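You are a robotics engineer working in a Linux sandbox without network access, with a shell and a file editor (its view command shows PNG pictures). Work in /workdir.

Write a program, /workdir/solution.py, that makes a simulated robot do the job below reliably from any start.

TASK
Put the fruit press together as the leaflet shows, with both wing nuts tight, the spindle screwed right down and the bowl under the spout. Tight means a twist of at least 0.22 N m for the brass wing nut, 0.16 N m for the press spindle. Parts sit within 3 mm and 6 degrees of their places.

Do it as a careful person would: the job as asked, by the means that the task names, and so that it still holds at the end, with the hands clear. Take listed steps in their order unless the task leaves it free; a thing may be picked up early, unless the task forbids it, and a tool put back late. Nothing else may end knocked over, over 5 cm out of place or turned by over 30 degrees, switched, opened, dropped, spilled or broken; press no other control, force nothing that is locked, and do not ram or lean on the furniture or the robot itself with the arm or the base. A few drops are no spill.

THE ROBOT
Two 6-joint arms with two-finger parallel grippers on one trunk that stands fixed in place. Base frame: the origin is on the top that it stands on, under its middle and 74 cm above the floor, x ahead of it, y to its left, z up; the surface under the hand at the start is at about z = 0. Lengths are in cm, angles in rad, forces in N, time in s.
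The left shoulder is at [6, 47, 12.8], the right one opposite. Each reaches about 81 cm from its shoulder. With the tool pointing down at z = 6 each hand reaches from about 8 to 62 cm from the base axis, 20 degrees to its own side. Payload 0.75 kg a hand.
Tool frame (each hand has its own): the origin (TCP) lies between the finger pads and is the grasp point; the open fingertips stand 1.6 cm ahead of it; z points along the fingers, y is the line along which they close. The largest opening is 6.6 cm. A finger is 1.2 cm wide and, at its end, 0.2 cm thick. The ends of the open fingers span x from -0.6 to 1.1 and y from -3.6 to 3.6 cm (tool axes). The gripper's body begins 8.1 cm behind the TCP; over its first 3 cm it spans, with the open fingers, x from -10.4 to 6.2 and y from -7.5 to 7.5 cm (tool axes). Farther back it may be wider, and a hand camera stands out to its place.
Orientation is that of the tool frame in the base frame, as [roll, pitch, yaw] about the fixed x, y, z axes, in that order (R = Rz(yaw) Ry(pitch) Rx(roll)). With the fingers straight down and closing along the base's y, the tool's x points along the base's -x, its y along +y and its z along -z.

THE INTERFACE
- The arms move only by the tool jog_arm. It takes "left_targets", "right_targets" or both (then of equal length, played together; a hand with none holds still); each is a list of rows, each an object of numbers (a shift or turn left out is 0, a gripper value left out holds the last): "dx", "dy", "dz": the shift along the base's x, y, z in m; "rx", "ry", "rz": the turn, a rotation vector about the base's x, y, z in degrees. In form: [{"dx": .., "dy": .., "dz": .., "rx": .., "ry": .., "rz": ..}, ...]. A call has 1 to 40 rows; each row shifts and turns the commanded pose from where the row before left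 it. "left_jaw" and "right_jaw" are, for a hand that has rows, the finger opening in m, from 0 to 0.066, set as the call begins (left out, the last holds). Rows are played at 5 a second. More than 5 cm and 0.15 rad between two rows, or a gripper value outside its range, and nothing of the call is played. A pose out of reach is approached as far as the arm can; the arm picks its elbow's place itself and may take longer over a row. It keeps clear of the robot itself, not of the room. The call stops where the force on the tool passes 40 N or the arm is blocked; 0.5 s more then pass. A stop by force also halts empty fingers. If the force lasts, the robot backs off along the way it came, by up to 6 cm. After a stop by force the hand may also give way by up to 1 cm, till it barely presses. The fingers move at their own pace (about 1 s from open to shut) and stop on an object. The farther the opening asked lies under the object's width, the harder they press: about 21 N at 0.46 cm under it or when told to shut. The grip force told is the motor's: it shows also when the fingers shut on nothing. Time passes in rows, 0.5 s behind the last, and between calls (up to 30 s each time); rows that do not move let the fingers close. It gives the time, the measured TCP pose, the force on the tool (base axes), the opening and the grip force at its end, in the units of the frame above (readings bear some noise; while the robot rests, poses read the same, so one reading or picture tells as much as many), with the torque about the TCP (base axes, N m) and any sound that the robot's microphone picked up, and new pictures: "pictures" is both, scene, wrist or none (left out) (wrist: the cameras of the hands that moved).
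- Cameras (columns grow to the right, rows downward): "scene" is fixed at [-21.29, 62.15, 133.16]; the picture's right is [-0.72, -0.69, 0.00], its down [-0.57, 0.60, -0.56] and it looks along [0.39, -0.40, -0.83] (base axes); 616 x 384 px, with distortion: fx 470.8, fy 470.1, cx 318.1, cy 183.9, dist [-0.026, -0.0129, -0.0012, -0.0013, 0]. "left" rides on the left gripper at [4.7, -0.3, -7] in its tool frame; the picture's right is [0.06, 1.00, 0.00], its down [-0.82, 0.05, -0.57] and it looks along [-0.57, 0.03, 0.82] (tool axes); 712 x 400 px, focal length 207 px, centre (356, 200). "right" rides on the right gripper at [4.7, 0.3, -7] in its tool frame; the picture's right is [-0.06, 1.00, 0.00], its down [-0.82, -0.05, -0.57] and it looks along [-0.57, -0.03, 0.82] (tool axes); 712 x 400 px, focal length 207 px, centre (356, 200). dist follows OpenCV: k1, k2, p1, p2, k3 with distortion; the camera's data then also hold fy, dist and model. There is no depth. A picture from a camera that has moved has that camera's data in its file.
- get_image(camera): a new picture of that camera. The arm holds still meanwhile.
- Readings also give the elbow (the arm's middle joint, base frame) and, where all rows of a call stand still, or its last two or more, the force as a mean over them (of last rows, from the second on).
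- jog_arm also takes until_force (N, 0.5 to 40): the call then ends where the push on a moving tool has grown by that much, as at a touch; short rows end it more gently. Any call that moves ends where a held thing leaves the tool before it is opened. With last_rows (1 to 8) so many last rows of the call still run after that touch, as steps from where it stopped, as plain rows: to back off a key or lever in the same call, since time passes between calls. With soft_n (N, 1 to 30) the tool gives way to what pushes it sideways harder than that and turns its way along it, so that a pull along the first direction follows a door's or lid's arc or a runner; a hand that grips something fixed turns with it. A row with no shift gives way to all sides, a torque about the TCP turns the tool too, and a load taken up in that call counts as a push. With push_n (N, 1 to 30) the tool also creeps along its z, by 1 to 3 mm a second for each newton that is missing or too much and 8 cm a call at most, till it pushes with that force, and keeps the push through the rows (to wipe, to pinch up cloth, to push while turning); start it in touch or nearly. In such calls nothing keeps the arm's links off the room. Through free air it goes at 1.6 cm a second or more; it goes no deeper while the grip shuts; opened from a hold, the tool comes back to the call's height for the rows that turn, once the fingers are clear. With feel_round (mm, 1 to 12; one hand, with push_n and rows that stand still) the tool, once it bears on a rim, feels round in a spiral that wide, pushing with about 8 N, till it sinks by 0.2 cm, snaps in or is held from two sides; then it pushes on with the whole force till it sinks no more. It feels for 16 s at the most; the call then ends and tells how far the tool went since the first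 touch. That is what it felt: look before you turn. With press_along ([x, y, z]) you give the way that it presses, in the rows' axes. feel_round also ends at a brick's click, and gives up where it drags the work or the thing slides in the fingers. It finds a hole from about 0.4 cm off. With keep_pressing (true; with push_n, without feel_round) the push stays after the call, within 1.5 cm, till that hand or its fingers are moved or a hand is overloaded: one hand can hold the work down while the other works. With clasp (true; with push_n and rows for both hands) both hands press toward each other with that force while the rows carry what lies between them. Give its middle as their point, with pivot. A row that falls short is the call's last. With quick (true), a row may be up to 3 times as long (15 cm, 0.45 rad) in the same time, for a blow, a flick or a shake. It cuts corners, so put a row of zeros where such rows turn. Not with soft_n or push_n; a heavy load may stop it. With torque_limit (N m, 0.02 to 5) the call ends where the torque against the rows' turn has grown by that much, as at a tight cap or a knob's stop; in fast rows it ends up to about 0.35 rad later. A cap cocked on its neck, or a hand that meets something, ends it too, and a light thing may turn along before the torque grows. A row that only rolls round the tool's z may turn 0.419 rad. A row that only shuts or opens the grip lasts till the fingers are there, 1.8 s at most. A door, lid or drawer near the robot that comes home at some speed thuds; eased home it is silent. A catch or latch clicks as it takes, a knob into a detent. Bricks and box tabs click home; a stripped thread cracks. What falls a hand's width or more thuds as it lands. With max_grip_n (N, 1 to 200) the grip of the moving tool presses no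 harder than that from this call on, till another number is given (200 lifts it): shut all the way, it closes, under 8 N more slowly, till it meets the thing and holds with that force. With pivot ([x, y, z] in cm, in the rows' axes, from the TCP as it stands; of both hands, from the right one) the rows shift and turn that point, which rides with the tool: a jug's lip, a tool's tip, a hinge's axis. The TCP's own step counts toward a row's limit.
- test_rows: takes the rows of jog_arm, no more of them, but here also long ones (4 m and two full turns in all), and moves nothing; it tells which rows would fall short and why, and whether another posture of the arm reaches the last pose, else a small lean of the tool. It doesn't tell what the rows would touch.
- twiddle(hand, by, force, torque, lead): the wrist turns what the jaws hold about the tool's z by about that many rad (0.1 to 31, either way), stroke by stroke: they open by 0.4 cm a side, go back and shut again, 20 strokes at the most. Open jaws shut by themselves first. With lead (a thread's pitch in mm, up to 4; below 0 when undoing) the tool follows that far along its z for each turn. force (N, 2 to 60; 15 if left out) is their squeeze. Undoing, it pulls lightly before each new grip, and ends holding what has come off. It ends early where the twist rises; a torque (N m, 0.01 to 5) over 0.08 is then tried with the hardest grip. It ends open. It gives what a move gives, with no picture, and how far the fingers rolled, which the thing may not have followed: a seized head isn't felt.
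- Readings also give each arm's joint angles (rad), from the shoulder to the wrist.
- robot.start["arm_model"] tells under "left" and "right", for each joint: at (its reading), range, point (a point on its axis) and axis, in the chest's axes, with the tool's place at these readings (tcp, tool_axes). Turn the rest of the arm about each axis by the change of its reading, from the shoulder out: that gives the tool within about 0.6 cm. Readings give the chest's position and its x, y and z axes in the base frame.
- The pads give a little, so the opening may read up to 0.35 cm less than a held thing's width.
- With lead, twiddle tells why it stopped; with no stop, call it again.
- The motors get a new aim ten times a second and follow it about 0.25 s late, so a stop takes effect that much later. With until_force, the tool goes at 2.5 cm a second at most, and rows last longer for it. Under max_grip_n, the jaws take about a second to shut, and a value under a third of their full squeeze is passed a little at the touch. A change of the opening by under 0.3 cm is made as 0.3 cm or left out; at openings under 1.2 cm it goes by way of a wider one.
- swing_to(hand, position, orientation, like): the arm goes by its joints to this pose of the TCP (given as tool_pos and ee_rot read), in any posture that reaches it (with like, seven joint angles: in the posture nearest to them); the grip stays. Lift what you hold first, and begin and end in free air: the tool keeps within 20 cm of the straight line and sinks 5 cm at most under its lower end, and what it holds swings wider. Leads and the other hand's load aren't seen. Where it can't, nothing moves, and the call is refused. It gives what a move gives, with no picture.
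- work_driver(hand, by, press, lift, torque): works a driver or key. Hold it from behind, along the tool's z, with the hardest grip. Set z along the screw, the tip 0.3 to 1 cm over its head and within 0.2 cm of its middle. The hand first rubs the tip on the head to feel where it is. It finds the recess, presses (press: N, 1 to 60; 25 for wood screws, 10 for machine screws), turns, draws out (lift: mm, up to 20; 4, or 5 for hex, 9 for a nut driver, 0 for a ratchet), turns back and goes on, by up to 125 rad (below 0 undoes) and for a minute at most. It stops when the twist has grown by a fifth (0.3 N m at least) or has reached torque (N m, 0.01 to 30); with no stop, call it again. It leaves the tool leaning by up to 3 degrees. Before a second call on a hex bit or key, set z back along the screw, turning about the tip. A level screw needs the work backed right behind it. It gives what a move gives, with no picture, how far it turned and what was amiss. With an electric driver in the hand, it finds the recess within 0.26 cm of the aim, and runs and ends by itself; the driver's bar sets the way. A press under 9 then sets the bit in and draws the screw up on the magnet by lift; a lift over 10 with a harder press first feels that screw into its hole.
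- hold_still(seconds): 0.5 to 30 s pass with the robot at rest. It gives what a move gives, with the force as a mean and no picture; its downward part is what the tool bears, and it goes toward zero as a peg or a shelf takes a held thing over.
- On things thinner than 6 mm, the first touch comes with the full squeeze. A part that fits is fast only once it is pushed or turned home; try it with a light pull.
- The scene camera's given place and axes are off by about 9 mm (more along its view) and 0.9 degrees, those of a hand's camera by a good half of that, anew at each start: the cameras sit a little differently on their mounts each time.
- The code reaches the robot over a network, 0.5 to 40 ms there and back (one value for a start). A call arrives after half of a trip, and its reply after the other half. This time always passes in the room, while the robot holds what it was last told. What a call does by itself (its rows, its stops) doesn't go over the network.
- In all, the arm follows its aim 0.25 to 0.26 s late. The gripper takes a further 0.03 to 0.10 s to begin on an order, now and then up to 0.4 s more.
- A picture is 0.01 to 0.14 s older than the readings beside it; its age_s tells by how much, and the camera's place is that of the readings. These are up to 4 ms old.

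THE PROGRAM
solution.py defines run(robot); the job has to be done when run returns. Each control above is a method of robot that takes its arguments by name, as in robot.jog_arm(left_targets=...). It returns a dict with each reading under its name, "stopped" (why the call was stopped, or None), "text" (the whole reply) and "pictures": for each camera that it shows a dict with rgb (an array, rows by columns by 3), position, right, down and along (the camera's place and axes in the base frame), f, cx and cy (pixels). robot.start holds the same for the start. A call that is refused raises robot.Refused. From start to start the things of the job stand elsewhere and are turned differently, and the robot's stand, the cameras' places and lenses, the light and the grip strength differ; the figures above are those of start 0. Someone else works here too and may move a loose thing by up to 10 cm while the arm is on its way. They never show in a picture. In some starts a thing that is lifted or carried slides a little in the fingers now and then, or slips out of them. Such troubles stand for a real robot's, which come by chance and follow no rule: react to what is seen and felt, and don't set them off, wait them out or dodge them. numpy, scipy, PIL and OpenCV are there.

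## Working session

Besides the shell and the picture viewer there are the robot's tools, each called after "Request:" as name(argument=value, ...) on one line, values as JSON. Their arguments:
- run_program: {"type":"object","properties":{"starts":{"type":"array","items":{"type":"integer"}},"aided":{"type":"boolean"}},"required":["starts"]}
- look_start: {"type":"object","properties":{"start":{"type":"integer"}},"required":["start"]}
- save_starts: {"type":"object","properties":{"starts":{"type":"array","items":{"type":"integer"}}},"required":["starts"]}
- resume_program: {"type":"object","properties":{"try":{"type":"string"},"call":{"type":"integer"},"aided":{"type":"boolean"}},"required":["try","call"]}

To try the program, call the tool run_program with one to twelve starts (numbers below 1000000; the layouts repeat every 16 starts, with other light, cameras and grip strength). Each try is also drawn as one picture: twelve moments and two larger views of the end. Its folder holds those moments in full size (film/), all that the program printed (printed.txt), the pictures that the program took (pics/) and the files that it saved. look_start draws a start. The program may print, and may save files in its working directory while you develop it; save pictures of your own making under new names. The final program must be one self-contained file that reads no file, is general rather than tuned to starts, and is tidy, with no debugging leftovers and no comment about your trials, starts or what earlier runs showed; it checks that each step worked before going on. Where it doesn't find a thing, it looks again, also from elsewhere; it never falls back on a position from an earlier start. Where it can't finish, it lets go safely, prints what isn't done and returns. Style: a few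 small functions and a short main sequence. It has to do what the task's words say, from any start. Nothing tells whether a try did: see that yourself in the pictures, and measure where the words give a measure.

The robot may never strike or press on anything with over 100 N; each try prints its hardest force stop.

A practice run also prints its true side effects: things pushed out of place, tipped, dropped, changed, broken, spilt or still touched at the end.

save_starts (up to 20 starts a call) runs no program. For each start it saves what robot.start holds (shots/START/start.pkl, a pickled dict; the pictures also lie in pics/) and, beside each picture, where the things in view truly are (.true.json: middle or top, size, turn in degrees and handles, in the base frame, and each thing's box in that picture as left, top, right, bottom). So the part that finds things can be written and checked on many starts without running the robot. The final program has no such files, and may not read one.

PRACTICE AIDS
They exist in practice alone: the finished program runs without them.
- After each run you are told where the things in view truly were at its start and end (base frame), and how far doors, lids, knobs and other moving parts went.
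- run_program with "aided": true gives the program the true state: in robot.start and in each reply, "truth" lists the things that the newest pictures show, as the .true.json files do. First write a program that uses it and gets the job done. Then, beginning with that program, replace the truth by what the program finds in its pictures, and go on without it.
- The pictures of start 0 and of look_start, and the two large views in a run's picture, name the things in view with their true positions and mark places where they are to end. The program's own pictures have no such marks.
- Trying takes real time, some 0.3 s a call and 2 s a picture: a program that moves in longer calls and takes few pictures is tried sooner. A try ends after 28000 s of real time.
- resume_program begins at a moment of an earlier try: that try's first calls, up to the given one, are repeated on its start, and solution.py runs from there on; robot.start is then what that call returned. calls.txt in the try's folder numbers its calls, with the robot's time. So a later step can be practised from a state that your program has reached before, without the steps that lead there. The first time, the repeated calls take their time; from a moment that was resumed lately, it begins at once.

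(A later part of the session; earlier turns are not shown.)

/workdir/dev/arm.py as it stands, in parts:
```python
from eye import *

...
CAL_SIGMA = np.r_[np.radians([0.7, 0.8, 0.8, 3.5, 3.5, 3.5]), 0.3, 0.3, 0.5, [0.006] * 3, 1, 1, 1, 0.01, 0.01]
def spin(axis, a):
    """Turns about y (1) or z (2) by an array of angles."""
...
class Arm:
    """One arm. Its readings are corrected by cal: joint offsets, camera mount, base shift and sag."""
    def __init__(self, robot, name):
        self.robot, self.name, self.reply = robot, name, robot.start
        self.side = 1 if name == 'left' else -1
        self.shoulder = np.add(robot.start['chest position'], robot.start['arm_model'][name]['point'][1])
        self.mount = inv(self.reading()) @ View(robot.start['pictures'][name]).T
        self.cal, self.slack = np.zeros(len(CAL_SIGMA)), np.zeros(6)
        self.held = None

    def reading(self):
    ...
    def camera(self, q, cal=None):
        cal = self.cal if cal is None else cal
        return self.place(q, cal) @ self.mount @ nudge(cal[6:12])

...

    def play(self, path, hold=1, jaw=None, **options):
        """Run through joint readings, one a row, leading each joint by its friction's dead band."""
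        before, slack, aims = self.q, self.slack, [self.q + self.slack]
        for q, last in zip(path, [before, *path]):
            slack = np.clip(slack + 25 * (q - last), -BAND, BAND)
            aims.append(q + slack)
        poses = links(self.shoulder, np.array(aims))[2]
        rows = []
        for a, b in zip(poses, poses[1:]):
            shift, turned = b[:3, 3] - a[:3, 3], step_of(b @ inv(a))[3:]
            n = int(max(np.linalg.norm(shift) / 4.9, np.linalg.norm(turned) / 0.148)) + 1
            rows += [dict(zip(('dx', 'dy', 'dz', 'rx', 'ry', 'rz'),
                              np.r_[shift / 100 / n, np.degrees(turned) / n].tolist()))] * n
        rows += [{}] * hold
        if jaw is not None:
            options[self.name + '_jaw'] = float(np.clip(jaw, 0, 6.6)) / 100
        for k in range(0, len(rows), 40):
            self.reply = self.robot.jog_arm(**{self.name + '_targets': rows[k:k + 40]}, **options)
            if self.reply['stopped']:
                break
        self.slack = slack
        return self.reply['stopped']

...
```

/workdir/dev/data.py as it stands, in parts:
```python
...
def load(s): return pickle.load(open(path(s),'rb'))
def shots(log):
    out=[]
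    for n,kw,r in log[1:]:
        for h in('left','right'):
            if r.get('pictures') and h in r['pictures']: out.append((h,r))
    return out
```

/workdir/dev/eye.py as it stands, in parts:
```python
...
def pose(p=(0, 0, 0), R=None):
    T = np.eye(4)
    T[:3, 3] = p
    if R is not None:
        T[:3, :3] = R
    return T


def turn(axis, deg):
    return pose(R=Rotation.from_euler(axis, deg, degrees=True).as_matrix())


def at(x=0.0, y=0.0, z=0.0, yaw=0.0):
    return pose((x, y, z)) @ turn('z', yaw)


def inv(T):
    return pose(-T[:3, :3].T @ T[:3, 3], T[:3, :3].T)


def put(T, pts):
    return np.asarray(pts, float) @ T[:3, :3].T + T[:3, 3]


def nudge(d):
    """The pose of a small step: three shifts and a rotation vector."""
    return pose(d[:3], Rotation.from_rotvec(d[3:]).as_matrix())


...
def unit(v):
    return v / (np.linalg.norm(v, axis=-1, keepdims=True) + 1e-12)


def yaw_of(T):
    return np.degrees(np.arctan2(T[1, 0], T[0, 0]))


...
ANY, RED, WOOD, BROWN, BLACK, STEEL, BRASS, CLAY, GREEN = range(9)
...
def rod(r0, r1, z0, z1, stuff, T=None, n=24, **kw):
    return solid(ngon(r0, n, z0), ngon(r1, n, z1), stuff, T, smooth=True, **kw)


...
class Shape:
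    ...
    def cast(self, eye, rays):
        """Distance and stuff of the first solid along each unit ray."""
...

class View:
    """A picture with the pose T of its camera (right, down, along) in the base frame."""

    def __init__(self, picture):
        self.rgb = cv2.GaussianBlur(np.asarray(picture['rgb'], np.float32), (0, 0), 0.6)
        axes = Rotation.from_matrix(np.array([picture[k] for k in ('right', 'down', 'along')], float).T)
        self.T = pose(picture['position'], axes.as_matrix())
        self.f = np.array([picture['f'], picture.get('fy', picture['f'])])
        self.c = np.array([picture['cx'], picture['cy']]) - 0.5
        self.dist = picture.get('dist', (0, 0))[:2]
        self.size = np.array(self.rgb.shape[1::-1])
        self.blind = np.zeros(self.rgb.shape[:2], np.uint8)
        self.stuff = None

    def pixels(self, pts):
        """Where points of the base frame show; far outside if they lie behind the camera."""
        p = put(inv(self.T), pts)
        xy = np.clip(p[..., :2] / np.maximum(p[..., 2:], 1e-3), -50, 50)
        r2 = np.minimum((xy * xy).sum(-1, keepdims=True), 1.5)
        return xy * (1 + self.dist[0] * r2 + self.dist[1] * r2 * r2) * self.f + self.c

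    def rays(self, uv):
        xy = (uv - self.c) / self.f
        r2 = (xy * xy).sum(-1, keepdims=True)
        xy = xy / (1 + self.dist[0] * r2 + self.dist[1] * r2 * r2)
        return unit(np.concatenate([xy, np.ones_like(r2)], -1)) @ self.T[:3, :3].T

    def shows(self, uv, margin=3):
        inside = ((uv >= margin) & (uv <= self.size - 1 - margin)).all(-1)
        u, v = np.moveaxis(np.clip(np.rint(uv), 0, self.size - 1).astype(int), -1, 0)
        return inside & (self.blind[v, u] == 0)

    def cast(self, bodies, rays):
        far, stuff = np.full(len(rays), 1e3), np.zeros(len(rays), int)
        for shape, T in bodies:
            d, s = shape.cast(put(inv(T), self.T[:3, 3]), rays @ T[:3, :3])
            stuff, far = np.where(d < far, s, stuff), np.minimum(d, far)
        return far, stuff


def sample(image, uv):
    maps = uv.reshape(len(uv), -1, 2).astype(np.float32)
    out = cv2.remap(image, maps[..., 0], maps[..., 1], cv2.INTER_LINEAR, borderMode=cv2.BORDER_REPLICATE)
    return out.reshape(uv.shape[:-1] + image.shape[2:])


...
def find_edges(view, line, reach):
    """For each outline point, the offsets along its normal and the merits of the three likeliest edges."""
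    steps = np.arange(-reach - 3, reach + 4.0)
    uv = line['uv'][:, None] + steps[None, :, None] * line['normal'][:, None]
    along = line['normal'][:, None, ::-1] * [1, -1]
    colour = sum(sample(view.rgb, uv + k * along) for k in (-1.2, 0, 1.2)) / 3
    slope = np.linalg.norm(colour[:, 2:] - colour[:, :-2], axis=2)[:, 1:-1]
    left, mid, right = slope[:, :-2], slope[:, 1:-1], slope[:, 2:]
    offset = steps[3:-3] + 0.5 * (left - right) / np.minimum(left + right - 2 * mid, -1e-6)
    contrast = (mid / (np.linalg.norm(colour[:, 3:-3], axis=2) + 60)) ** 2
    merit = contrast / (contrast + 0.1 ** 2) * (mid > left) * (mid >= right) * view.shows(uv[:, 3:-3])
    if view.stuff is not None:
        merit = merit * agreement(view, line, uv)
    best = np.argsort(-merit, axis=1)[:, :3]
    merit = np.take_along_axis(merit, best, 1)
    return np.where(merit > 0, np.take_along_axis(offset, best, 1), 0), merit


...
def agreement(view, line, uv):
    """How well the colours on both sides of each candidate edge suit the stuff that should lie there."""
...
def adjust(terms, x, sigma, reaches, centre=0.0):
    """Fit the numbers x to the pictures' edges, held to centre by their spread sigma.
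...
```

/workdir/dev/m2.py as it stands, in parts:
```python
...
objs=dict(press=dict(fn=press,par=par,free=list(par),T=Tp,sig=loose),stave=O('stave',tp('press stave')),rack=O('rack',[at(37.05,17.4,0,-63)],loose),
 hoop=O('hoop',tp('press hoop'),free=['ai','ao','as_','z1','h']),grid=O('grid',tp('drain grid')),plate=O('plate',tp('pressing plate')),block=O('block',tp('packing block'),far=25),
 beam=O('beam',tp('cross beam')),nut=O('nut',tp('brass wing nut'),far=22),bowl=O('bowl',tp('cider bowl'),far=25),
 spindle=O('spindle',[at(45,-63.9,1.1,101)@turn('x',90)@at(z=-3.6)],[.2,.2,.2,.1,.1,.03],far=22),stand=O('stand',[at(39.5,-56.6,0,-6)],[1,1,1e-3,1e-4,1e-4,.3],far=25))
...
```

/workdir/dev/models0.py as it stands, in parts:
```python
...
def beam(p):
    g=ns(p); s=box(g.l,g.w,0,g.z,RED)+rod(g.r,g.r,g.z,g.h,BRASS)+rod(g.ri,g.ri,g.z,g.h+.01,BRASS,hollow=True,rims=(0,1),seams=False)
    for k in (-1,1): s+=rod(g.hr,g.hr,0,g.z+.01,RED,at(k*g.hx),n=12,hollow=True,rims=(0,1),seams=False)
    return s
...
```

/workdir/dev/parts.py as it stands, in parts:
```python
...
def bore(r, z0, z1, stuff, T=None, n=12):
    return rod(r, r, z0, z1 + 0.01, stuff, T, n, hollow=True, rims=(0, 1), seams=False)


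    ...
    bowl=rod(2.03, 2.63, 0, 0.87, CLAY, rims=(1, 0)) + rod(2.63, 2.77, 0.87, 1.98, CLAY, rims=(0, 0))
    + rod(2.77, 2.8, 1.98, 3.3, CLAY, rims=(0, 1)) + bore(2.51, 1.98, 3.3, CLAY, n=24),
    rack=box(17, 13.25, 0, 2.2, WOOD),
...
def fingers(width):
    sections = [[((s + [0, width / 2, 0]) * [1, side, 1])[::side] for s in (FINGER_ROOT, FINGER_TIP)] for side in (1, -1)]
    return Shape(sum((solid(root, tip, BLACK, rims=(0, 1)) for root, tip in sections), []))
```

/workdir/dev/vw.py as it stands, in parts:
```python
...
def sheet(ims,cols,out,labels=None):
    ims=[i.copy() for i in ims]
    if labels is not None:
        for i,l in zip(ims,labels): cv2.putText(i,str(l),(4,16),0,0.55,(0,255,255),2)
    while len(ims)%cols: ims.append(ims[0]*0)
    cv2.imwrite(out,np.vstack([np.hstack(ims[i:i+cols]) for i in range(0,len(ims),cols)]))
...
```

```bash
cd /workdir/dev; python - <<'E'
s=open('eye.py').read()
s=s.replace('''        self.blind = np.zeros(self.rgb.shape[:2], np.uint8)
        self.stuff = None
''','''        self.blind = np.zeros(self.rgb.shape[:2], np.uint8)
        self.stuff = None

    def tints(self):
        """Red and blue against green, and brightness, all as logarithms."""
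        log = np.log(self.rgb + 8)
        return np.stack([log[..., 0] - log[..., 1], log[..., 2] - log[..., 1], log.mean(-1)], -1)

    def paint(self, green):
        """Give each pixel its chances (0 to 255) of being each stuff, by its tint against the table's."""
        cell = np.clip(np.rint((self.tints() - green - TINT_LOW) / TINT_STEP), 0, 63).astype(int)
        self.stuff = CHANCES[cell[..., 0], cell[..., 1], cell[..., 2]]

    def chance(self, uv, stuff=slice(None)):
        u, v = np.moveaxis(np.clip(np.rint(uv), 0, self.size - 1).astype(int), -1, 0)
        return self.stuff[v, u, stuff] / np.float32(255)
''')
s=s.replace('''

class View:''','''
TINTS = [  # stuff, weight, mean and spread of the tint against the table's
    (RED, 1, (1.55, 0.09, -0.8), (0.3, 0.12, 0.6)),
    (WOOD, 1, (0.42, -0.3, -0.2), (0.08, 0.12, 0.5)),
    (BROWN, 1, (0.68, -0.35, -0.8), (0.1, 0.14, 0.5)),
    (BLACK, 1, (0.15, 0.2, -1.9), (0.12, 0.12, 0.4)),
    (STEEL, 1, (0.15, 0.15, 0.0), (0.1, 0.1, 0.6)),
    (BRASS, 0.3, (0.4, -0.8, -0.5), (0.15, 0.3, 0.7)),
    (CLAY, 0.3, (0.8, -0.3, 0.0), (0.2, 0.2, 0.4)),
    (GREEN, 3, (0.0, 0.0, -0.1), (0.06, 0.06, 0.4))]
TINT_LOW, TINT_STEP = np.array([-0.4, -1.6, -3.0]), np.array([0.035, 0.035, 0.065])


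def chance_table():
    tint = np.moveaxis(np.mgrid[:64, :64, :64], 0, -1) * TINT_STEP + TINT_LOW
    like = np.zeros((64, 64, 64, 9))
    for stuff, weight, mean, spread in TINTS:
        like[..., stuff] += weight / np.prod(spread) * (1 + (((tint - mean) / spread) ** 2).sum(-1) / 8) ** -5.5
    return (255 * like / like.sum(-1, keepdims=True)).astype(np.uint8)


CHANCES = chance_table()


class View:''')
s=s.replace('''    if view.stuff is not None:
        merit = merit * agreement(view, line, uv)
''','''    merit = merit * agreement(view, line, uv)
''')
open('eye.py','w').write(s)

s=open('arm.py').read()
s=s.replace('from eye import *','import copy\nfrom parts import *')
s=s.replace('''        self.held = None
''','''        self.held, self.greens = None, []
''')
s=s.replace('''    def play(self''','''    def view(self):
        """The picture of the last reply."""
        view = View(self.reply['pictures'][self.name])
        view.arm, view.q, view.width = self, self.q, self.width
        tint = view.tints()[::4, ::4]
        table = (abs(tint[..., 0] + tint[..., 1] + 0.35) < 0.1) & (abs(tint[..., 0] + 0.11) < 0.17) & (tint[..., 2] > 4)
        if table.sum() > 500:
            self.greens.append(np.median(tint[table], 0))
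        view.paint(np.median(self.greens or [(-0.11, -0.25, 4.9)], 0))
        self.mask(view)
        return view

    def mask(self, view):
        """Blind a view where the fingers show."""
        view.T, blind = self.mount @ nudge(self.cal[6:12]), np.zeros_like(view.blind)
        bulge = np.array([[x, y, z] for x, z in ((1.9, -3), (-2.4, -5.3), (-2.6, -6.8)) for y in (0.5, 14)])
        for side in (-1, 1):
            for section in (FINGER_TIP, bulge):
                uv = view.pixels((np.r_[FINGER_ROOT, section] + [0, view.width / 2, 0]) * [1, side, 1])
                cv2.fillConvexPoly(blind, cv2.convexHull(np.rint(uv).astype(np.int32)), 1)
        view.T, view.blind = self.camera(view.q), cv2.dilate(blind, np.ones((7, 7), np.uint8))

    def play(self''')
open('arm.py','w').write(s)
E
cat > sight.py <<'E'
from arm import *
from scipy.optimize import least_squares

# ---------------------------------------------------------------- finding things


class Chart:
    """What views show of level planes over a window of the table, as seen from above."""

    def __init__(self, views, xs, ys, cell=0.3):
        self.views, self.cell, self.layers = views, cell, {}
        self.xy = np.moveaxis(np.mgrid[xs[0]:xs[1]:cell, ys[0]:ys[1]:cell], 0, -1)

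    def layer(self, z):
        """The mean and the highest chances of each stuff at height z, and how well it was seen."""
        if z not in self.layers:
            pts = np.dstack([self.xy, np.full(self.xy.shape[:2], z)]).reshape(-1, 3)
            total, top, seen = np.zeros((len(pts), 9), np.float32), np.zeros((len(pts), 9), np.float32), np.zeros(len(pts))
            for view in self.views:
                uv, far = view.pixels(pts), np.linalg.norm(pts - view.T[:3, 3], axis=1)
                k = np.nonzero(view.shows(uv) & (far < 2.6 * (view.T[2, 3] - z)))[0]
                chance, weight = view.chance(uv[k]), (view.T[2, 3] - z) ** 2 * (6 / far[k]) ** 4
                total[k] += chance * weight[:, None]
                top[k], seen[k] = np.maximum(top[k], chance), seen[k] + weight
            mean = (total + 0.003) / (seen[:, None] + 0.01)
            self.layers[z] = [a.reshape(*self.xy.shape[:2], -1).astype(np.float32) for a in (mean, top, seen)]
        return self.layers[z]

    def stencil(self, shape, rest):
        """The heights and stuffs of a thing's upper faces, and a margin round it."""
        n = int((np.linalg.norm(put(rest, shape.corners)[:, :2], axis=1).max() + 2) / self.cell)
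        xy = np.mgrid[-n:n + 1, -n:n + 1].reshape(2, -1).T * self.cell
        eye, rays = np.array([0, 0, 800.0]), unit(np.c_[xy, np.full(len(xy), -800)])
        far, stuff = shape.cast(put(inv(rest), eye), rays @ rest[:3, :3])
        z, stuff = np.rint(800 + far * rays[:, 2] - 0.3).reshape(2 * n + 1, -1) + 0.3, stuff.reshape(2 * n + 1, -1)
        gap = cv2.distanceTransform((stuff == ANY).astype(np.uint8), cv2.DIST_L2, 3) * self.cell
        patches = [(h, s, (z == h) & (stuff == s)) for h, s in set(zip(z[stuff > 0], stuff[stuff > 0]))]
        return patches, (gap > 0.4) & (gap < 1.6)

    def search(self, shape, rest, yaws, count=3, around=(GREEN,), ground=0.0):
        """The likeliest poses of a thing that lies as in rest, with their scores."""
        patches, margin = self.stencil(shape, rest)
        shares = np.sqrt([p[2].sum() for p in patches])
        free = self.layer(ground)[1][..., around].sum(-1)
        best, heading = np.zeros(free.shape), np.zeros(free.shape)
        for yaw in yaws:
            M = cv2.getRotationMatrix2D((len(margin) // 2,) * 2, yaw, 1)

            def cover(image, patch):
                patch = cv2.warpAffine(patch.astype(np.float32), M, margin.shape)
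                return cv2.filter2D(image, -1, patch / patch.sum(), borderType=cv2.BORDER_CONSTANT)

            own = sum(share * np.sqrt(abs(cover(self.layer(z)[0][..., stuff], patch)))
                      for share, (z, stuff, patch) in zip(shares / shares.sum(), patches))
            score = own ** 2 * (0.15 + 0.85 * cover(free, margin) ** 2)
            heading, best = np.where(score > best, yaw, heading), np.maximum(score, best)
        found = []
        for _ in range(count):
            i = np.unravel_index(best.argmax(), best.shape)
            found.append((best[i], at(*self.xy[i], 0, heading[i]) @ rest))
            best[np.linalg.norm(self.xy - self.xy[i], axis=2) < 3] = 0
        return found


def on_table(T, x):
    """T shifted over the table and turned about its upright."""
    return pose(T[:3, 3] + [x[0], x[1], 0], spin(2, x[2])[:3, :3] @ T[:3, :3])


def finger_terms(views, cals):
    terms = []
    for view in views:
        if not hasattr(view, 'bare'):
            view.bare, view.fingers = copy.copy(view), fingers(view.width)
            view.bare.blind = np.zeros_like(view.blind)
        terms.append((view.bare, view.arm.mount @ nudge(cals[view.arm][6:12]), view.fingers, np.eye(4), ()))
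    return terms


def fit_mount(arm, views):
    """Find how the camera sits on the gripper from the outlines of the fingers."""
    def terms(x):
        return finger_terms(views, {arm: np.r_[np.zeros(6), x]})

    arm.cal[6:12], tally = adjust(terms, arm.cal[6:12], CAL_SIGMA[6:12], (24, 16, 10, 6, 4, 3))
    for view in views:
        arm.mask(view)
    return tally[:, 1].sum() / tally[:, 0].sum()


def find_press(arms, views):
    """The rough pose of the press, and the arms' joint offsets that make all views agree on it."""
    sights = []
    marks = np.array([[0, 0, 7], [MAT, 0, BOARD], [-5, POST, BOARD], [-5, -POST, BOARD]])
    for view in views:
        score, T = Chart([view], (5, 80), (-50, 50), 0.6).search(SHAPES['press'], np.eye(4), range(-60, 61, 5), 1)[0]
        if score > 0.25:
            sights.append((view, view.pixels(put(T, marks)), T, score))
    if any(sum(s[0].arm is arm for s in sights) < 2 for arm in arms):
        return None
    start = np.median([[*T[:2, 3], np.radians(yaw_of(T))] for _, _, T, _ in sights], 0)

    def misses(x):
        out = [(x[3:] / np.tile(CAL_SIGMA[:6], 2))]
        for view, uv, _, score in sights:
            k = 3 + 6 * arms.index(view.arm)
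            view.T = view.arm.camera(view.q, np.r_[x[k:k + 6], view.arm.cal[6:]])
            out.append((view.pixels(put(on_table(np.eye(4), x), marks)) - uv).ravel() * score / 2)
        return np.concatenate(out)

    x = least_squares(misses, np.r_[start, np.zeros(12)], loss='soft_l1', x_scale='jac').x
    for k, arm in enumerate(arms):
        arm.cal[:6] = x[3 + 6 * k:9 + 6 * k]
    return on_table(np.eye(4), x)


def calibrate(arms, views, things, reaches):
    """Fit the arms' errors and the places of things (a list of [shape, pose]) to all views at once."""
    n = len(CAL_SIGMA)
    pairs = [(view, k) for view in views for k, (_, T) in enumerate(things)
             if np.linalg.norm(T[:3, 3] - view.T[:3, 3]) < 55]
    hands = [view for arm in arms for view in [v for v in views if v.arm is arm][:4]]

    def terms(x):
        cals = {arm: x[k * n:(k + 1) * n] for k, arm in enumerate(arms)}
        bodies = [(shape, on_table(T, d)) for (shape, T), d in zip(things, x[2 * n:].reshape(-1, 3))]
        cameras = {view: view.arm.camera(view.q, cals[view.arm]) for view in views}
        return [(view, cameras[view], *bodies[k], [TABLE, *bodies[:k], *bodies[k + 1:]])
                for view, k in pairs] + finger_terms(hands, cals)

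    x = np.concatenate([arm.cal for arm in arms] + [np.zeros(3 * len(things))])
    x, tally = adjust(terms, x, np.r_[CAL_SIGMA, CAL_SIGMA, np.tile([3, 3, 0.2], len(things))], reaches)
    for k, arm in enumerate(arms):
        arm.cal = x[k * n:(k + 1) * n]
    for view in views:
        view.arm.mask(view)
    for thing, d in zip(things, x[2 * n:].reshape(-1, 3)):
        thing[1] = on_table(thing[1], d)
    return tally[:len(pairs)]
E
cat > c1.py <<'E'
from sight import *; from data import *
import sys,time,pickle
np.set_printoptions(precision=2,suppress=True,linewidth=220)
def setup(s):
    log=load(s)
    class R: start=log[0][2]
    arms=[Arm(R,h) for h in('left','right')]; views=[]
    for h,r in shots(log):
        a=arms[h=='right']; a.reply=r; views.append(a.view())
    return arms,views
if __name__=='__main__':
  for s in map(int,sys.argv[1:]):
    t=time.time(); arms,views=setup(s)
    m=[fit_mount(a,[v for v in views if v.arm is a][:4]) for a in arms]
    P=find_press(arms,views); t1=time.time()
    if P is None: print(s,'none'); continue
    th=[[SHAPES['press'],P]]; tally=calibrate(arms,views,th,(12,8,6,4,3,3))
    print(s,np.array(m),P[:2,3],round(yaw_of(P),1),th[0][1][:2,3],round(yaw_of(th[0][1]),1),'%.0f %.0f'%(t1-t,time.time()-t1),(tally[:,1]/(tally[:,0]+1e-9))[tally[:,0]>100])
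    pickle.dump(([a.cal for a in arms],th[0][1]),open(f'cal{s}.pkl','wb'))
E
export OMP_NUM_THREADS=1; (python c1.py 0 1 2 3 4 5 6 7 > o1 2>&1 &) ; python c1.py 8 9 10 11 12 13 14 15 >o2 2>&1; sleep 5; cat o1 o2
```

```text
0 none
1 none
2 none
3 none
4 [0.62 0.57] [39.98 -0.84] -1.4 [41.03  0.29] 0.3 6 1 [0.61 0.57 0.6  0.62 0.58 0.59 0.57 0.58]
5 none
6 none
7 none
8 none
9 none
10 none
11 none
12 [0.62 0.62] [41.33  0.8 ] 0.3 [41.19 -0.48] -0.6 6 1 [0.63 0.63 0.63 0.65 0.63 0.66 0.63 0.64]
13 none
14 none
15 none
```

```bash
cd /workdir/dev; cat > t6.py <<'E'
from c1 import *; import vw
PAL=np.array([[128,128,128],[0,0,255],[120,200,240],[20,60,120],[0,0,0],[230,230,230],[0,255,255],[255,0,255],[0,150,0]])
def cls(v): return np.ascontiguousarray((((v.stuff/255.)@PAL)*(1-.6*v.blind[...,None]))[::-1,::-1].astype('u1'))
if __name__=='__main__':
  ims=[]
  for s in (0,13):
    arms,views=setup(s)
    for a in arms: fit_mount(a,[v for v in views if v.arm is a][:4])
    print([round(float(Chart([v],(5,80),(-50,50),.6).search(SHAPES['press'],np.eye(4),range(-60,61,5),1)[0][0]),2) for v in views])
    for i in (2,12): ims+=[vw.up(views[i].rgb,1)[150:],cls(views[i])[150:]]
  vw.sheet(ims,2,'../v/a.png')
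E
python t6.py
```

```text
[0.12, 0.1, 0.1, 0.2, 0.22, 0.16, 0.14, 0.15, 0.09, 0.14, 0.21, 0.22, 0.16, 0.13]
[0.15, 0.08, 0.14, 0.17, 0.19, 0.15, 0.14, 0.09, 0.07, 0.12, 0.18, 0.3, 0.22, 0.19]
```

View /workdir/v/a.png

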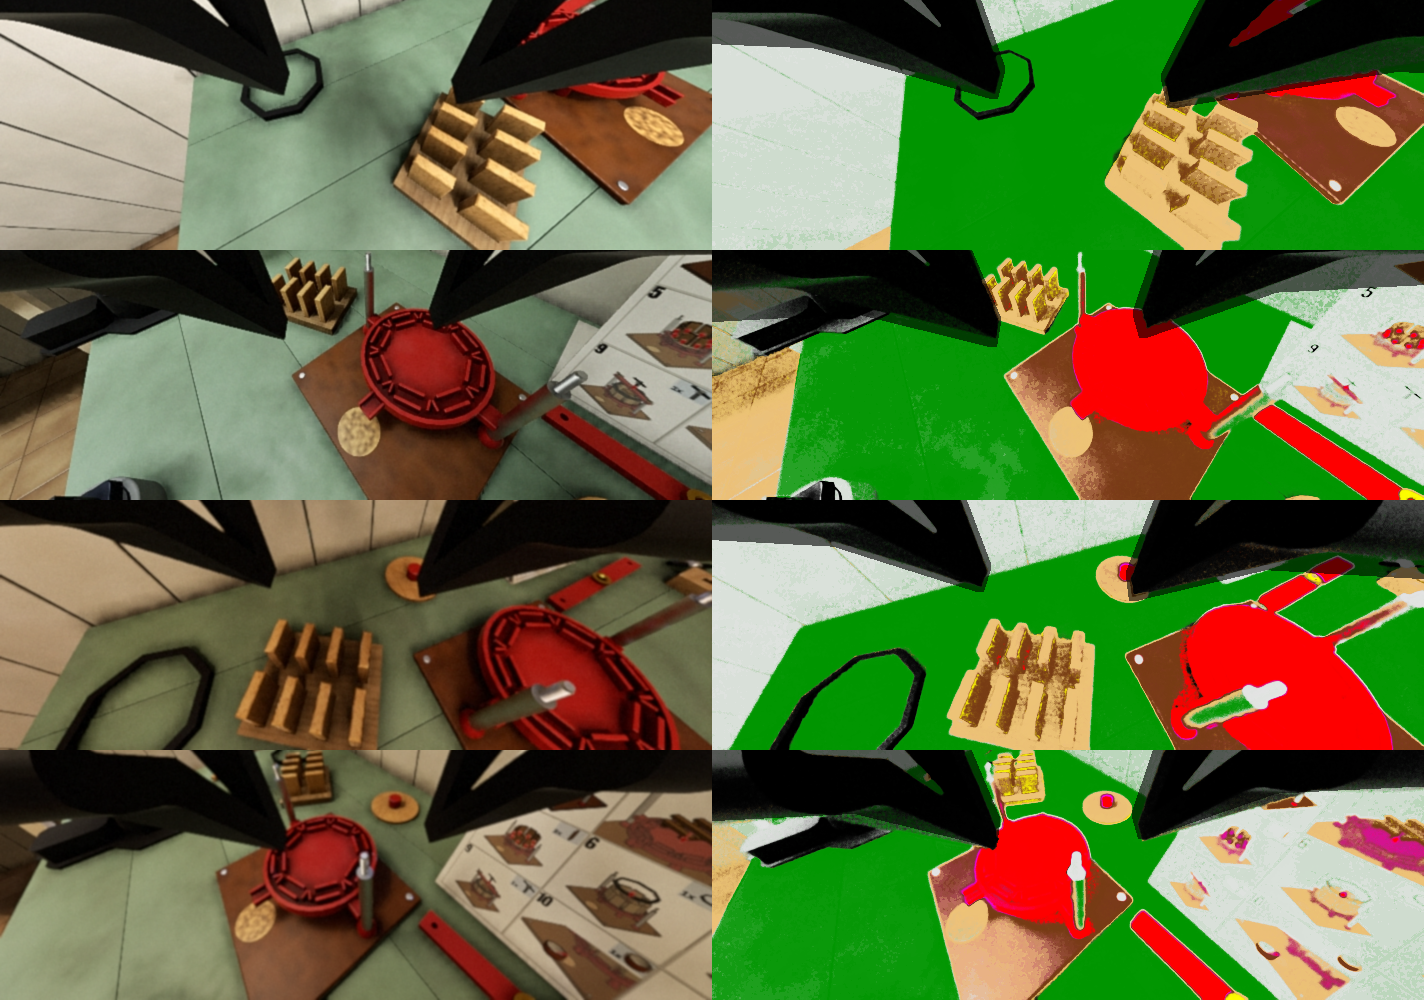

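```bash
cd /workdir/dev; python - <<'E'
s=open('sight.py').read()
old=s[s.index("    sights = []"):s.index("    def misses(x):")]
new='''    marks = np.array([[0, 0, 7], [MAT, 0, BOARD], [-5, POST, BOARD], [-5, -POST, BOARD]])
    sights = []
    for view in views:
        chart = Chart([view], (5, 80), (-50, 50), 0.6)
        score, T = chart.search(SHAPES['press'], np.eye(4), range(-60, 61, 5), 1, (GREEN, RED))[0]
        uv = view.pixels(put(T, marks))
        if view.shows(uv[:2]).all() and view.chance(uv[:2], [RED, WOOD]).min() > 0.3:
            sights.append((view, uv, T, score))
    if any(sum(s[0].arm is arm for s in sights) < 2 for arm in arms):
        return None
    start = np.median([[*T[:2, 3], np.radians(yaw_of(T))] for _, _, T, _ in sights], 0)

'''
s=s.replace(old,new).replace(".ravel() * score / 2)",".ravel() / 6)").replace("    x = least_squares(misses, np.r_[start, np.zeros(12)], loss='soft_l1', x_scale='jac').x\n","    x = least_squares(misses, np.r_[start, np.zeros(12)], loss='soft_l1', x_scale='jac').x\n    print(np.array([np.linalg.norm(m) for m in misses(x)[12:].reshape(-1,4,2).mean(1)*6]))\n")
open('sight.py','w').write(s)
E
export OMP_NUM_THREADS=1; (python c1.py 0 1 2 3 4 5 6 7 > o1 2>&1 &) ; python c1.py 8 9 10 11 12 13 14 15 >o2 2>&1; sleep 5; cat o1 o2
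```

```text
0 none
[4.53 5.17 1.69 0.92 9.43 1.02 1.36 1.94]
1 [0.62 0.59] [35.9   0.04] -0.6 [36.47  0.56] 0.7 6 1 [0.62 0.65 0.63 0.64 0.63 0.64 0.62 0.62]
[ 2.85  2.61  1.15  1.41 21.2   1.45  1.33  3.48]
2 [0.62 0.62] [35.24  4.  ] 3.1 [35.41  5.17] 0.2 6 1 [0.66 0.63 0.66 0.67 0.67 0.65 0.6  0.62 0.61]
[2.56 7.96 2.58 2.48 4.17 2.82 1.89 0.98 1.94]
3 [0.62 0.63] [40.6   9.69] -1.0 [40.75 10.63] 0.7 7 1 [0.54 0.6  0.58 0.62 0.63 0.63 0.64 0.64 0.63]
[ 1.54  1.04  2.35  1.14  2.61 36.1   5.37  0.81  2.04  5.7 ]
4 [0.62 0.57] [40.33 -1.78] 1.7 [41.05  0.23] 0.3 7 1 [0.61 0.57 0.6  0.62 0.58 0.59 0.57 0.58]
[ 2.18  1.41  3.68  1.1   3.32 35.9   3.04  0.21  2.84  5.07]
5 [0.65 0.62] [40.8  -0.23] -0.0 [41.17  0.01] 0.0 7 1 [0.67 0.66 0.65 0.67 0.66 0.67 0.66 0.66]
[9.16 4.38 2.52 2.09 8.45 0.44 2.47 1.5  0.16 1.68]
6 [0.63 0.64] [42.01  9.71] -2.6 [41.37 10.34] 0.3 7 1 [0.61 0.64 0.62 0.64 0.64 0.67 0.62 0.64 0.63]
[0.87 3.39 2.99 1.63 0.19 1.14 0.77 2.62 1.24]
7 [0.65 0.63] [40.35  9.93] 0.4 [40.94 10.83] 1.0 7 1 [0.64 0.66 0.64 0.67 0.67 0.68 0.61 0.65 0.63]
[ 1.75  1.6   0.64  3.07  5.85 10.06  2.56  3.21  1.92 22.92]
8 [0.66 0.6 ] [40.29 -9.51] 1.0 [ 40.65 -10.01] -0.1 7 1 [0.59 0.62 0.61 0.59 0.59 0.59 0.62 0.62 0.59]
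[1.62 2.34 0.76 0.58 1.48 0.35 0.73 2.03 1.47]
9 [0.62 0.62] [40.66 -0.33] -0.1 [40.1   0.19] -0.1 7 1 [0.64 0.64 0.62 0.64 0.65 0.66 0.63 0.64]
[0.96 2.23 1.55 0.78 4.84 3.08 7.3 ]
10 [0.62 0.63] [37.18 -5.6 ] -0.2 [36.51 -5.77] -0.7 7 1 [0.63 0.64 0.63 0.63 0.67 0.64 0.67 0.66 0.59]
[1.18 1.09 0.7  0.85 1.44 3.14 1.59 1.24 3.34]
11 [0.62 0.62] [35.42  5.06] -0.8 [35.75  4.37] -0.6 7 1 [0.61 0.57 0.63 0.62 0.62 0.59 0.63 0.59 0.58]
[ 0.88  0.39  2.47  1.19  1.31 23.82  0.93  2.63  1.85  2.77]
12 [0.62 0.62] [40.88  0.21] 0.5 [41.17 -0.52] -0.7 7 1 [0.63 0.63 0.64 0.65 0.63 0.66 0.63 0.64]
[1.44 2.37 7.49 2.9  0.61 3.23 1.39]
13 [0.58 0.58] [33.02  3.83] -2.3 [32.13  5.03] 0.1 7 1 [0.35 0.56 0.57 0.55 0.39 0.56 0.55 0.56 0.52]
[14.45  2.06  6.66  7.19 26.41  2.83  0.29  2.44  0.79]
14 [0.63 0.64] [41.61  8.27] -3.2 [41.18 10.72] 1.0 7 1 [0.64 0.66 0.64 0.67 0.67 0.68 0.67 0.66 0.65 0.65]
[3.17 0.87 3.32 4.22 1.48 1.76 0.56 5.66]
15 [0.61 0.61] [37.16  4.36] -1.5 [36.89  4.63] -0.5 7 1 [0.65 0.61 0.65 0.66 0.65 0.62 0.62 0.61 0.6 ]
```

```bash
cd /workdir/dev; sed -i '/print(np.array(\[np.linalg.norm(m)/d' sight.py; sed -i 's/is arm for s in sights) < 2/is arm for s in sights) < 1/' sight.py; python c1.py 0; cat > c2.py <<'E'
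from c1 import *
LY=pose((-4,0,1.07))@turn('y',90)@turn('z',90); I=np.eye(4)
REST=dict(staves=[(I,range(0,180,5))],grid=[(I,range(0,180,10))],plate=[(I,[0])],block=[(I,range(0,90,10))],hoop=[(I,range(0,45,5))],beam=[(I,range(0,180,3))],
 nut=[(I,range(0,180,15))],spindle=[(LY,range(0,360,10)),(I,range(0,180,10))],bowl=[(I,[0])],stand=[(I,range(0,90,10))])
NAMES={'stave holder':'staves','drain grid':'grid','pressing plate':'plate','packing block':'block','press hoop':'hoop','cross beam':'beam','brass wing nut':'nut','press spindle':'spindle','cider bowl':'bowl','screw holder':'stand','leaflet':'leaflet'}
def truth(s):
    D={}
    for h,r in shots(load(s)):
        for t in r['truth']:
            if t['name'] in NAMES: D.setdefault(NAMES[t['name']],{})[tuple(np.round(t['centre'][:2]))]=t
    return {k:list(v.values()) for k,v in D.items()}
def refine(shape,T,views,others,reaches=(8,5,3,3)):
    near=sorted([v for v in views if v.shows(v.pixels(T[:3,3]+[0,0,1]),8)],key=lambda v:np.linalg.norm(v.T[:3,3]-T[:3,3]))[:4]
    cams=[v.T for v in near]
    x,tally=adjust(lambda x:[(v,c,shape,on_table(T,x),others) for v,c in zip(near,cams)],np.zeros(3),[1,1,.2],reaches)
    return on_table(T,x),tally[:,1].sum()/(tally[:,0].sum()+3)
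def ready(s):
    arms,views=setup(s); cals,P=pickle.load(open(f'cal{s}.pkl','rb'))
    for a,c in zip(arms,cals): a.cal=c
    for v in views: v.arm.mask(v)
    return arms,views,P
if __name__=='__main__':
  for s in map(int,sys.argv[1:]):
    arms,views,P=ready(s); tr=truth(s); t=time.time()
    ch=Chart(views,(-5,75),(-82,82)); out=''; th=[[SHAPES['press'],P]]; names=['press']
    for name,rests in REST.items():
        c=[]
        for rest,yaws in rests:
            for sc,T in ch.search(SHAPES[name],rest,yaws,4):
                T,sup=refine(SHAPES[name],T,views,[TABLE,(SHAPES['press'],P)]); c.append((sc,sup,T))
        c.sort(key=lambda c:-c[0]*c[1]**2)
        mid=lambda T: put(T,[0,0,3.6*(name=='spindle')])[:2]
        e=[min([np.linalg.norm(mid(T)-t['centre'][:2]) for t in tr.get(name,[])] or [-1]) for _,_,T in c]
        n=1+(name=='nut'); bad=[i for i in range(len(c)) if e[i]>3][:1]; good=[i for i in range(len(c)) if e[i]<=3][:n]
        out+=' %s%s '%(name[:3],'' if good==list(range(n)) else '!!')+','.join('%d/%d'%(c[i][0]*100,c[i][1]*100) for i in good)+'|'+''.join('%d/%d'%(c[i][0]*100,c[i][1]*100) for i in bad)
        for i in good: th.append([SHAPES[name],c[i][2]]); names.append(name)
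    t1=time.time(); calibrate(arms,views,th,(6,4,3,3))
    print(s,out,'%.0f %.0f'%(t1-t,time.time()-t1))
    pickle.dump(([a.cal for a in arms],[(n,T) for n,(_,T) in zip(names,th)]),open(f'all{s}.pkl','wb'))
E
export OMP_NUM_THREADS=1; (python c2.py 0 1 2 3 4 5 6 7 > o1 2>&1 &) ; python c2.py 8 9 10 11 12 13 14 15 >o2 2>&1; sleep 8; cat o1 o2
```

```text
0 [0.59 0.61] [39.68 -9.47] 1.9 [39.95 -9.4 ] 1.3 7 1 [0.18 0.57 0.61 0.61 0.64 0.62 0.63 0.66 0.65 0.63]
0  sta 67/47| gri 77/38|50/16 pla 85/66|28/14 blo 59/47|32/27 hoo 57/40|17/7 bea 63/65|29/37 nut 51/56,40/55|15/16 spi 59/54| bow!! |12/16 sta 66/64| 8 2
1  sta 67/54| gri 77/59|42/27 pla 77/61|26/12 blo 74/55|30/32 hoo 63/63|18/11 bea 65/61|30/35 nut 45/53,42/54|11/17 spi 63/53| bow!! |8/0 sta 68/63| 8 2
2  sta 74/54| gri 82/57|43/30 pla 73/63|23/17 blo 77/60|26/34 hoo 61/60|15/6 bea 67/60|31/33 nut 40/57,34/44|16/0 spi 40/36| bow!! |11/0 sta 54/54| 8 2
3  sta 65/53| gri 82/54|45/28 pla 85/68|29/14 blo 79/60|25/24 hoo 61/59|15/9 bea 63/64|28/37 nut 48/59,30/50|19/2 spi 52/55| bow!! |7/14 sta 75/62| 9 2
4  sta 55/54| gri 82/58|43/27 pla 85/58|30/13 blo 58/50|25/32 hoo 61/58|16/7 bea 62/60|27/34 nut 50/43,47/43|16/13 spi 48/52|49/17 bow!! |8/16 sta 70/57| 9 2
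5  sta 69/49| gri 79/48|47/28 pla 86/65|28/16 blo 66/63|25/33 hoo 71/60|17/10 bea 63/65|33/38 nut 34/54,27/55|15/14 spi 61/44| bow!! |8/16 sta 78/53| 8 2
6  sta 64/56| gri 78/49|41/25 pla 83/65|28/13 blo 72/61|25/32 hoo 51/58|17/11 bea 62/66|30/41 nut 30/54,25/22|15/18 spi 47/23| bow!! |12/11 sta 64/56| 8 2
7  sta 67/55| gri 66/63|38/34 pla 83/66|20/17 blo 79/50|33/30 hoo 35/55|18/20 bea 64/61|35/43 nut 37/52,36/47|17/5 spi 33/38| bow!! |8/17 sta 57/53| 8 2
8  sta 60/55| gri 81/52|40/27 pla 84/69|22/17 blo 41/58|29/33 hoo 73/60| bea 63/64|28/35 nut 46/54,42/52|15/17 spi 43/46| bow!! |12/23 sta 52/60| 8 2
9  sta 67/52| gri 82/51|44/19 pla 84/60|28/12 blo 72/52|28/36 hoo 72/62| bea 56/58|27/35 nut 26/41,26/41|17/0 spi 49/51|44/28 bow!! |7/2 sta 71/47| 9 2
10  sta 70/55|37/38 gri 75/51|39/26 pla 82/66|27/14 blo 70/45|28/37 hoo 16/50|16/12 bea 66/68|37/47 nut 37/62,37/55|11/0 spi 72/54|37/23 bow!! |7/13 sta 69/65|40/24 8 2
11  sta 69/56| gri 73/50|39/24 pla 76/62|27/14 blo 76/41|29/24 hoo 57/62|16/9 bea 70/55|39/38 nut 45/51,40/44|11/0 spi 59/48| bow!! |9/0 sta 76/58| 9 2
12  sta 65/52| gri 73/50|38/27 pla 84/63|22/18 blo 82/56|33/32 hoo 78/59|18/8 bea 62/63|29/37 nut 44/53,42/50|14/0 spi 65/54| bow!! |9/17 sta 74/61| 9 2
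13  sta 58/35| gri 74/50|52/13 pla 70/50|31/22 blo 66/41|29/30 hoo 56/43|15/6 bea 73/53|33/29 nut 49/48,44/44|15/14 spi 53/42| bow!! |10/0 sta 69/50| 8 2
14  sta 59/56| gri 82/61|43/30 pla 62/64|23/18 blo 82/52|26/34 hoo 59/64|14/12 bea 64/63|37/45 nut 38/55,31/50|21/10 spi 55/54| bow!! |10/7 sta 71/54| 8 2
15  sta 57/53| gri 85/57|44/27 pla 83/61|26/15 blo 80/56|31/28 hoo 65/62|17/5 bea 68/62|31/40 nut 49/54,37/54|36/25 spi 47/45| bow!! |8/20 sta 66/59| 8 2
```

```bash
cd /workdir/dev; cat > t7.py <<'E'
from c2 import *; from t6 import cls; import vw
ims=[]; D={k:[] for k in range(1,9)}
for s in range(16):
    arms,views=setup(s); cals,th=pickle.load(open(f'all{s}.pkl','rb'))
    for a,c in zip(arms,cals): a.cal=c
    for v in views: v.arm.mask(v)
    tr=truth(s); beam=dict(th)['beam']
    T=at(*(np.array(tr['bowl'][0]['centre'][:2])+beam[:2,3]-tr['beam'][0]['centre'][:2]))
    T,sup=refine(SHAPES['bowl'],T,views,[TABLE],(12,8,5,3,3)); th.append(('bowl',T))
    bodies=[(SHAPES[n],T) for n,T in th]+[TABLE]
    if s%3==0:
      for name in('bowl','nut','spindle'):
        T=dict(th)[name]; c=put(T,[0,0,4 if name=='spindle' else 1.5])
        v=min([v for v in views if v.shows(v.pixels(c),30)],key=lambda v:np.linalg.norm(v.T[:3,3]-c))
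        u,w=(v.size-1-v.pixels(c)).astype(int); r=30
        ims+=[vw.big(x[w-r:w+r,u-r:u+r],2.5) for x in(vw.up(v.rgb,.8),cls(v))]
    for v in views:
        uv=np.mgrid[3:709:2,3:190:2].reshape(2,-1).T.astype(float); uv=uv[v.shows(uv)]
        far,st=v.cast(bodies,v.rays(uv))
        p=v.T[:3,3]+far[:,None]*v.rays(uv)
        keep=(far<42)&((st!=GREEN)|((p[:,0]>10)&(p[:,0]<45)&(abs(p[:,1])<55)&(np.random.rand(len(p))<.05)))
        uv,st=uv[keep],st[keep]
        if not len(uv): continue
        for d in ((1.5,0),(-1.5,0),(0,1.5),(0,-1.5)): st=st*(v.cast(bodies,v.rays(uv+d))[1]==st)
        f=sample(v.tints(),uv[:,None])[:,0]-np.median(v.arm.greens,0)
        for k in D: D[k].append(f[st==k])
vw.sheet(ims,12,'../v/a.png')
D={k:np.vstack(v) for k,v in D.items()}; pickle.dump(D,open('tints.pkl','wb'))
for k,f in D.items(): print(k,len(f),np.percentile(f,[10,50,90],axis=0).T.round(2).tolist())
E
python t7.py
```

```text
1 203695 [[1.21, 1.55, 1.99], [-0.02, 0.12, 0.24], [-1.96, -0.92, -0.48]]
2 232922 [[0.32, 0.42, 0.59], [-0.57, -0.31, -0.2], [-1.42, -0.23, 0.2]]
3 244568 [[0.49, 0.68, 0.79], [-0.52, -0.31, -0.06], [-1.43, -0.72, -0.28]]
4 11386 [[0.08, 0.16, 0.22], [0.0, 0.15, 0.21], [-2.2, -1.44, -0.82]]
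5 26389 [[0.11, 0.2, 0.61], [-0.17, -0.08, 0.22], [-0.95, -0.52, 0.23]]
6 4501 [[0.25, 0.45, 0.72], [-0.99, -0.66, -0.03], [-2.12, -0.75, -0.03]]
7 14021 [[0.14, 0.2, 0.58], [-0.3, 0.09, 0.19], [-0.88, -0.1, 0.34]]
8 47209 [[-0.03, -0.0, 0.02], [-0.03, 0.01, 0.05], [-0.31, 0.02, 0.22]]
```

View /workdir/v/a.png

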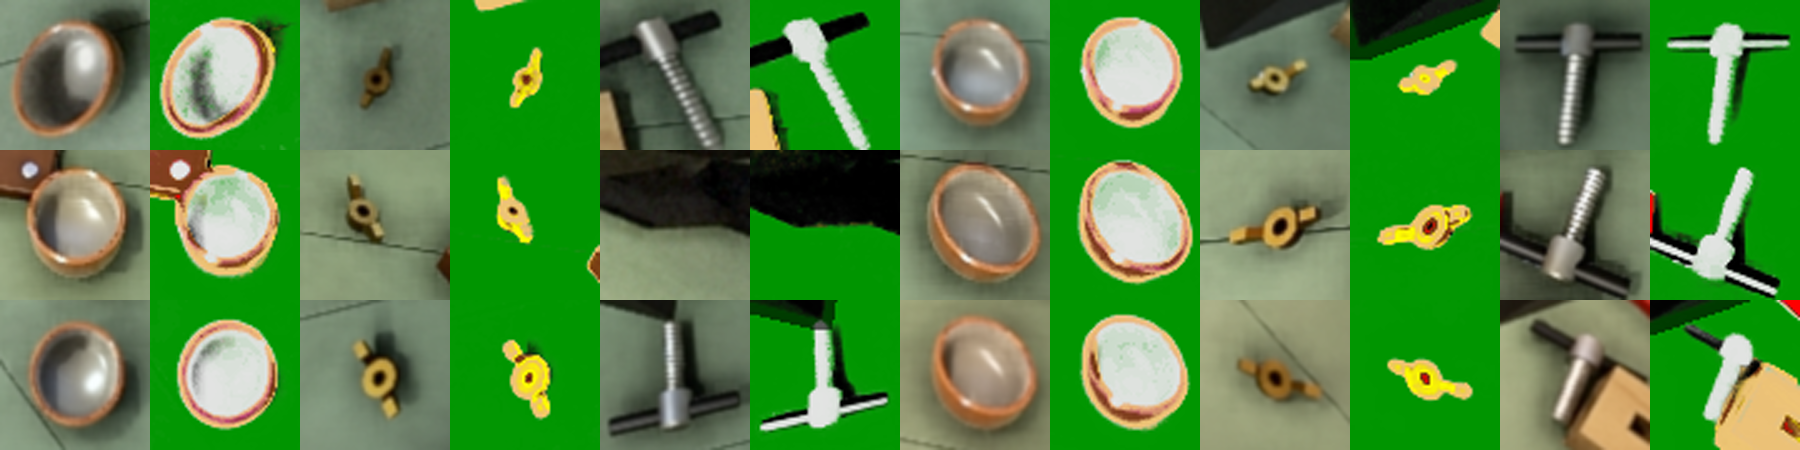

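```bash
cd /workdir/dev; python - <<'E'
s=open('eye.py').read()
a=s.index("    (RED, 1, (1.55"); b=s.index("TINT_LOW,")
s=s[:a]+'''    (RED, 1, (1.55, 0.1, -1.0), (0.3, 0.11, 0.6)),
    (WOOD, 1, (0.42, -0.3, -0.1), (0.06, 0.08, 0.35)),
    (WOOD, 0.4, (0.54, -0.5, -1.1), (0.08, 0.12, 0.5)),
    (BROWN, 1, (0.7, -0.36, -0.8), (0.09, 0.14, 0.5)),
    (BROWN, 0.3, (0.52, -0.1, -0.4), (0.1, 0.1, 0.3)),
    (BLACK, 1, (0.16, 0.14, -1.7), (0.08, 0.1, 0.55)),
    (STEEL, 0.7, (0.17, 0.1, -0.2), (0.08, 0.12, 0.55)),
    (BRASS, 0.7, (0.44, -0.7, -0.7), (0.13, 0.25, 0.75)),
    (CLAY, 0.7, (0.65, -0.25, -0.2), (0.22, 0.2, 0.45)),
    (GREEN, 2, (0.0, 0.0, -0.1), (0.05, 0.06, 0.4))]
'''+s[b:]
s=s.replace("return (255 * like / like.sum(-1, keepdims=True)).astype(np.uint8)","return (255 * (like / like.max(-1, keepdims=True)) ** 0.6).astype(np.uint8)")
open('eye.py','w').write(s)
s=open('parts.py').read()
s=s.replace("+ bore(2.51, 1.98, 3.3, CLAY, n=24),","+ rod(2.51, 2.51, 3, 3.31, STEEL, rims=(0, 1), seams=False),")
open('parts.py','w').write(s)
E
python - <<'E'
from c2 import *
for s in range(16):
    tr=truth(s); P=pickle.load(open(f'all{s}.pkl','rb'))[1][0][1]
    f=lambda n: [(t['centre'],t['yaw'],t['tilt'],t['foot_top_z']) for t in tr.get(n,[])][:1]
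    print(s,P[:2,3].round(1),f('spindle'),[x[0][:2] for x in f('stand')],[(x[0][:2],x[1]) for x in f('leaflet')])
E
export OMP_NUM_THREADS=1; (python c2.py 0 1 2 3 4 5 6 7 > o1 2>&1 &) ; python c2.py 8 9 10 11 12 13 14 15 >o2 2>&1; sleep 8; cat o1 o2
```

```text
0 [40.2 -9.4] [] [] []
1 [36.4  0.6] [] [] []
2 [35.4  5.2] [] [] []
3 [40.7 10.6] [] [] []
4 [41.1  0.3] [([25.6, -54.4, 1.1], 55.0, 90, [0.0, 2.2])] [] []
5 [41.1  0.1] [] [] []
6 [41.4 10.3] [] [] []
7 [40.9 10.8] [] [] []
8 [ 40.6 -10. ] [] [] []
9 [40.2  0.3] [([49.9, -50.1, 1.1], -116.0, 90, [0.0, 2.2])] [] []
10 [36.5 -5.8] [([29.9, -52.4, 3.6], -55.0, 0, [0.0, 7.2])] [[36.5, -51.5]] [([60.8, -36.8], -88.0)]
11 [35.7  4.3] [] [] []
12 [41.1 -0.5] [] [] []
13 [31.6  5.3] [] [] []
14 [41.2 10.8] [] [] []
15 [36.9  4.6] [] [] []
0  sta 92/55| gri 84/40|56/17 pla 91/68|31/14 blo 65/49|42/35 hoo 71/44| bea 70/66|31/37 nut 84/61,74/61|21/23 spi 75/57| bow 76/53|41/14 sta 78/68| 8 2
1  sta 89/65| gri 87/62|48/30 pla 86/63|31/14 blo 91/59|36/27 hoo 87/66|22/10 bea 73/64|32/35 nut 72/60,74/58|36/21 spi 82/55| bow 75/49|55/14 sta 82/66| 8 2
2  sta 93/67| gri 91/62|48/35 pla 81/66|33/18 blo 92/63|36/25 hoo 85/64|20/16 bea 78/63|35/34 nut 71/64,65/53|28/23 spi 53/41| bow 79/53|55/18 sta 61/58| 8 2
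3  sta 89/65| gri 91/59|51/31 pla 90/69|34/15 blo 97/64|37/37 hoo 79/62| bea 72/65|31/41 nut 75/64,53/57|51/15 spi 76/56| bow 82/59|45/21 sta 83/66| 8 2
4  sta 77/64| gri 90/60|52/27 pla 91/60|35/14 blo 94/61|30/38 hoo 80/61|20/13 bea 69/62|30/34 nut 70/50,67/49|25/18 spi 74/59|80/21 bow 75/47|37/16 sta 82/60| 8 2
5  sta 93/62| gri 89/52|53/29 pla 91/69|34/16 blo 97/67|35/42 hoo 86/62| bea 74/68|35/39 nut 62/62,59/61|32/24 spi 81/48| bow 81/56|52/17 sta 88/58| 9 2
6  sta 89/67| gri 92/57|49/30 pla 90/67|29/16 blo 91/64|33/33 hoo 88/63|22/13 bea 72/68|34/42 nut 57/61,44/56|38/23 spi 68/27| bow 67/56|48/17 sta 72/61| 8 2
7  sta 88/67| gri 73/65|43/36 pla 89/69|23/21 blo 92/53|37/36 hoo 86/66|25/24 bea 73/63|39/44 nut 72/60,65/57|41/21 spi 68/27| bow 76/54|38/25 sta 63/56| 8 2
8  sta 87/68| gri 91/57|46/30 pla 91/72|34/13 blo 44/62|36/36 hoo 87/63| bea 70/66|31/36 nut 70/61,71/58|24/22 spi 59/48| bow 73/50|39/19 sta 62/65| 9 2
9  sta 89/64| gri 91/54|50/21 pla 91/64|33/13 blo 95/59|38/30 hoo 88/65| bea 65/60|30/36 nut 57/54,54/52|33/23 spi 69/54|63/24 bow 77/54|51/18 sta 84/49| 9 2
10  sta 89/63|53/34 gri 85/55|55/20 pla 88/68|33/16 blo 78/53|38/32 hoo 67/66|31/19 bea 75/70|40/48 nut 68/66,70/64|20/26 spi 82/58|83/27 bow 50/49|43/20 sta 84/68|46/27 8 2
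11  sta 90/68| gri 83/54|43/25 pla 83/65|33/16 blo 92/45|36/29 hoo 85/66|24/14 bea 78/58|42/41 nut 65/56,67/51|48/18 spi 75/51| bow 79/49|52/22 sta 88/63| 8 2
12  sta 89/66| gri 85/56|44/31 pla 91/67|37/20 blo 96/59|39/34 hoo 92/61|24/12 bea 71/65|32/37 nut 70/59,66/57|45/14 spi 82/57| bow 78/56|49/18 sta 85/65| 8 2
13  sta 85/44| gri 80/52|60/14 pla 82/53|35/25 blo 94/51|36/32 hoo 78/48|21/14 bea 83/55|35/30 nut 75/56,76/52|47/14 spi 77/48| bow 79/47|54/16 sta 80/54| 8 2
14  sta 90/69| gri 91/66|49/32 pla 73/70|32/16 blo 91/55|38/34 hoo 80/67| bea 75/67|40/47 nut 63/63,58/55|49/14 spi 69/57| bow 81/58|39/17 sta 83/59| 8 2
15  sta 85/66| gri 95/61|50/29 pla 90/64|34/14 blo 89/60|35/30 hoo 88/66|23/8 bea 76/64|34/39 nut 73/62,62/59|47/29 spi 63/49| bow 78/54|48/19 sta 82/65| 8 2
```

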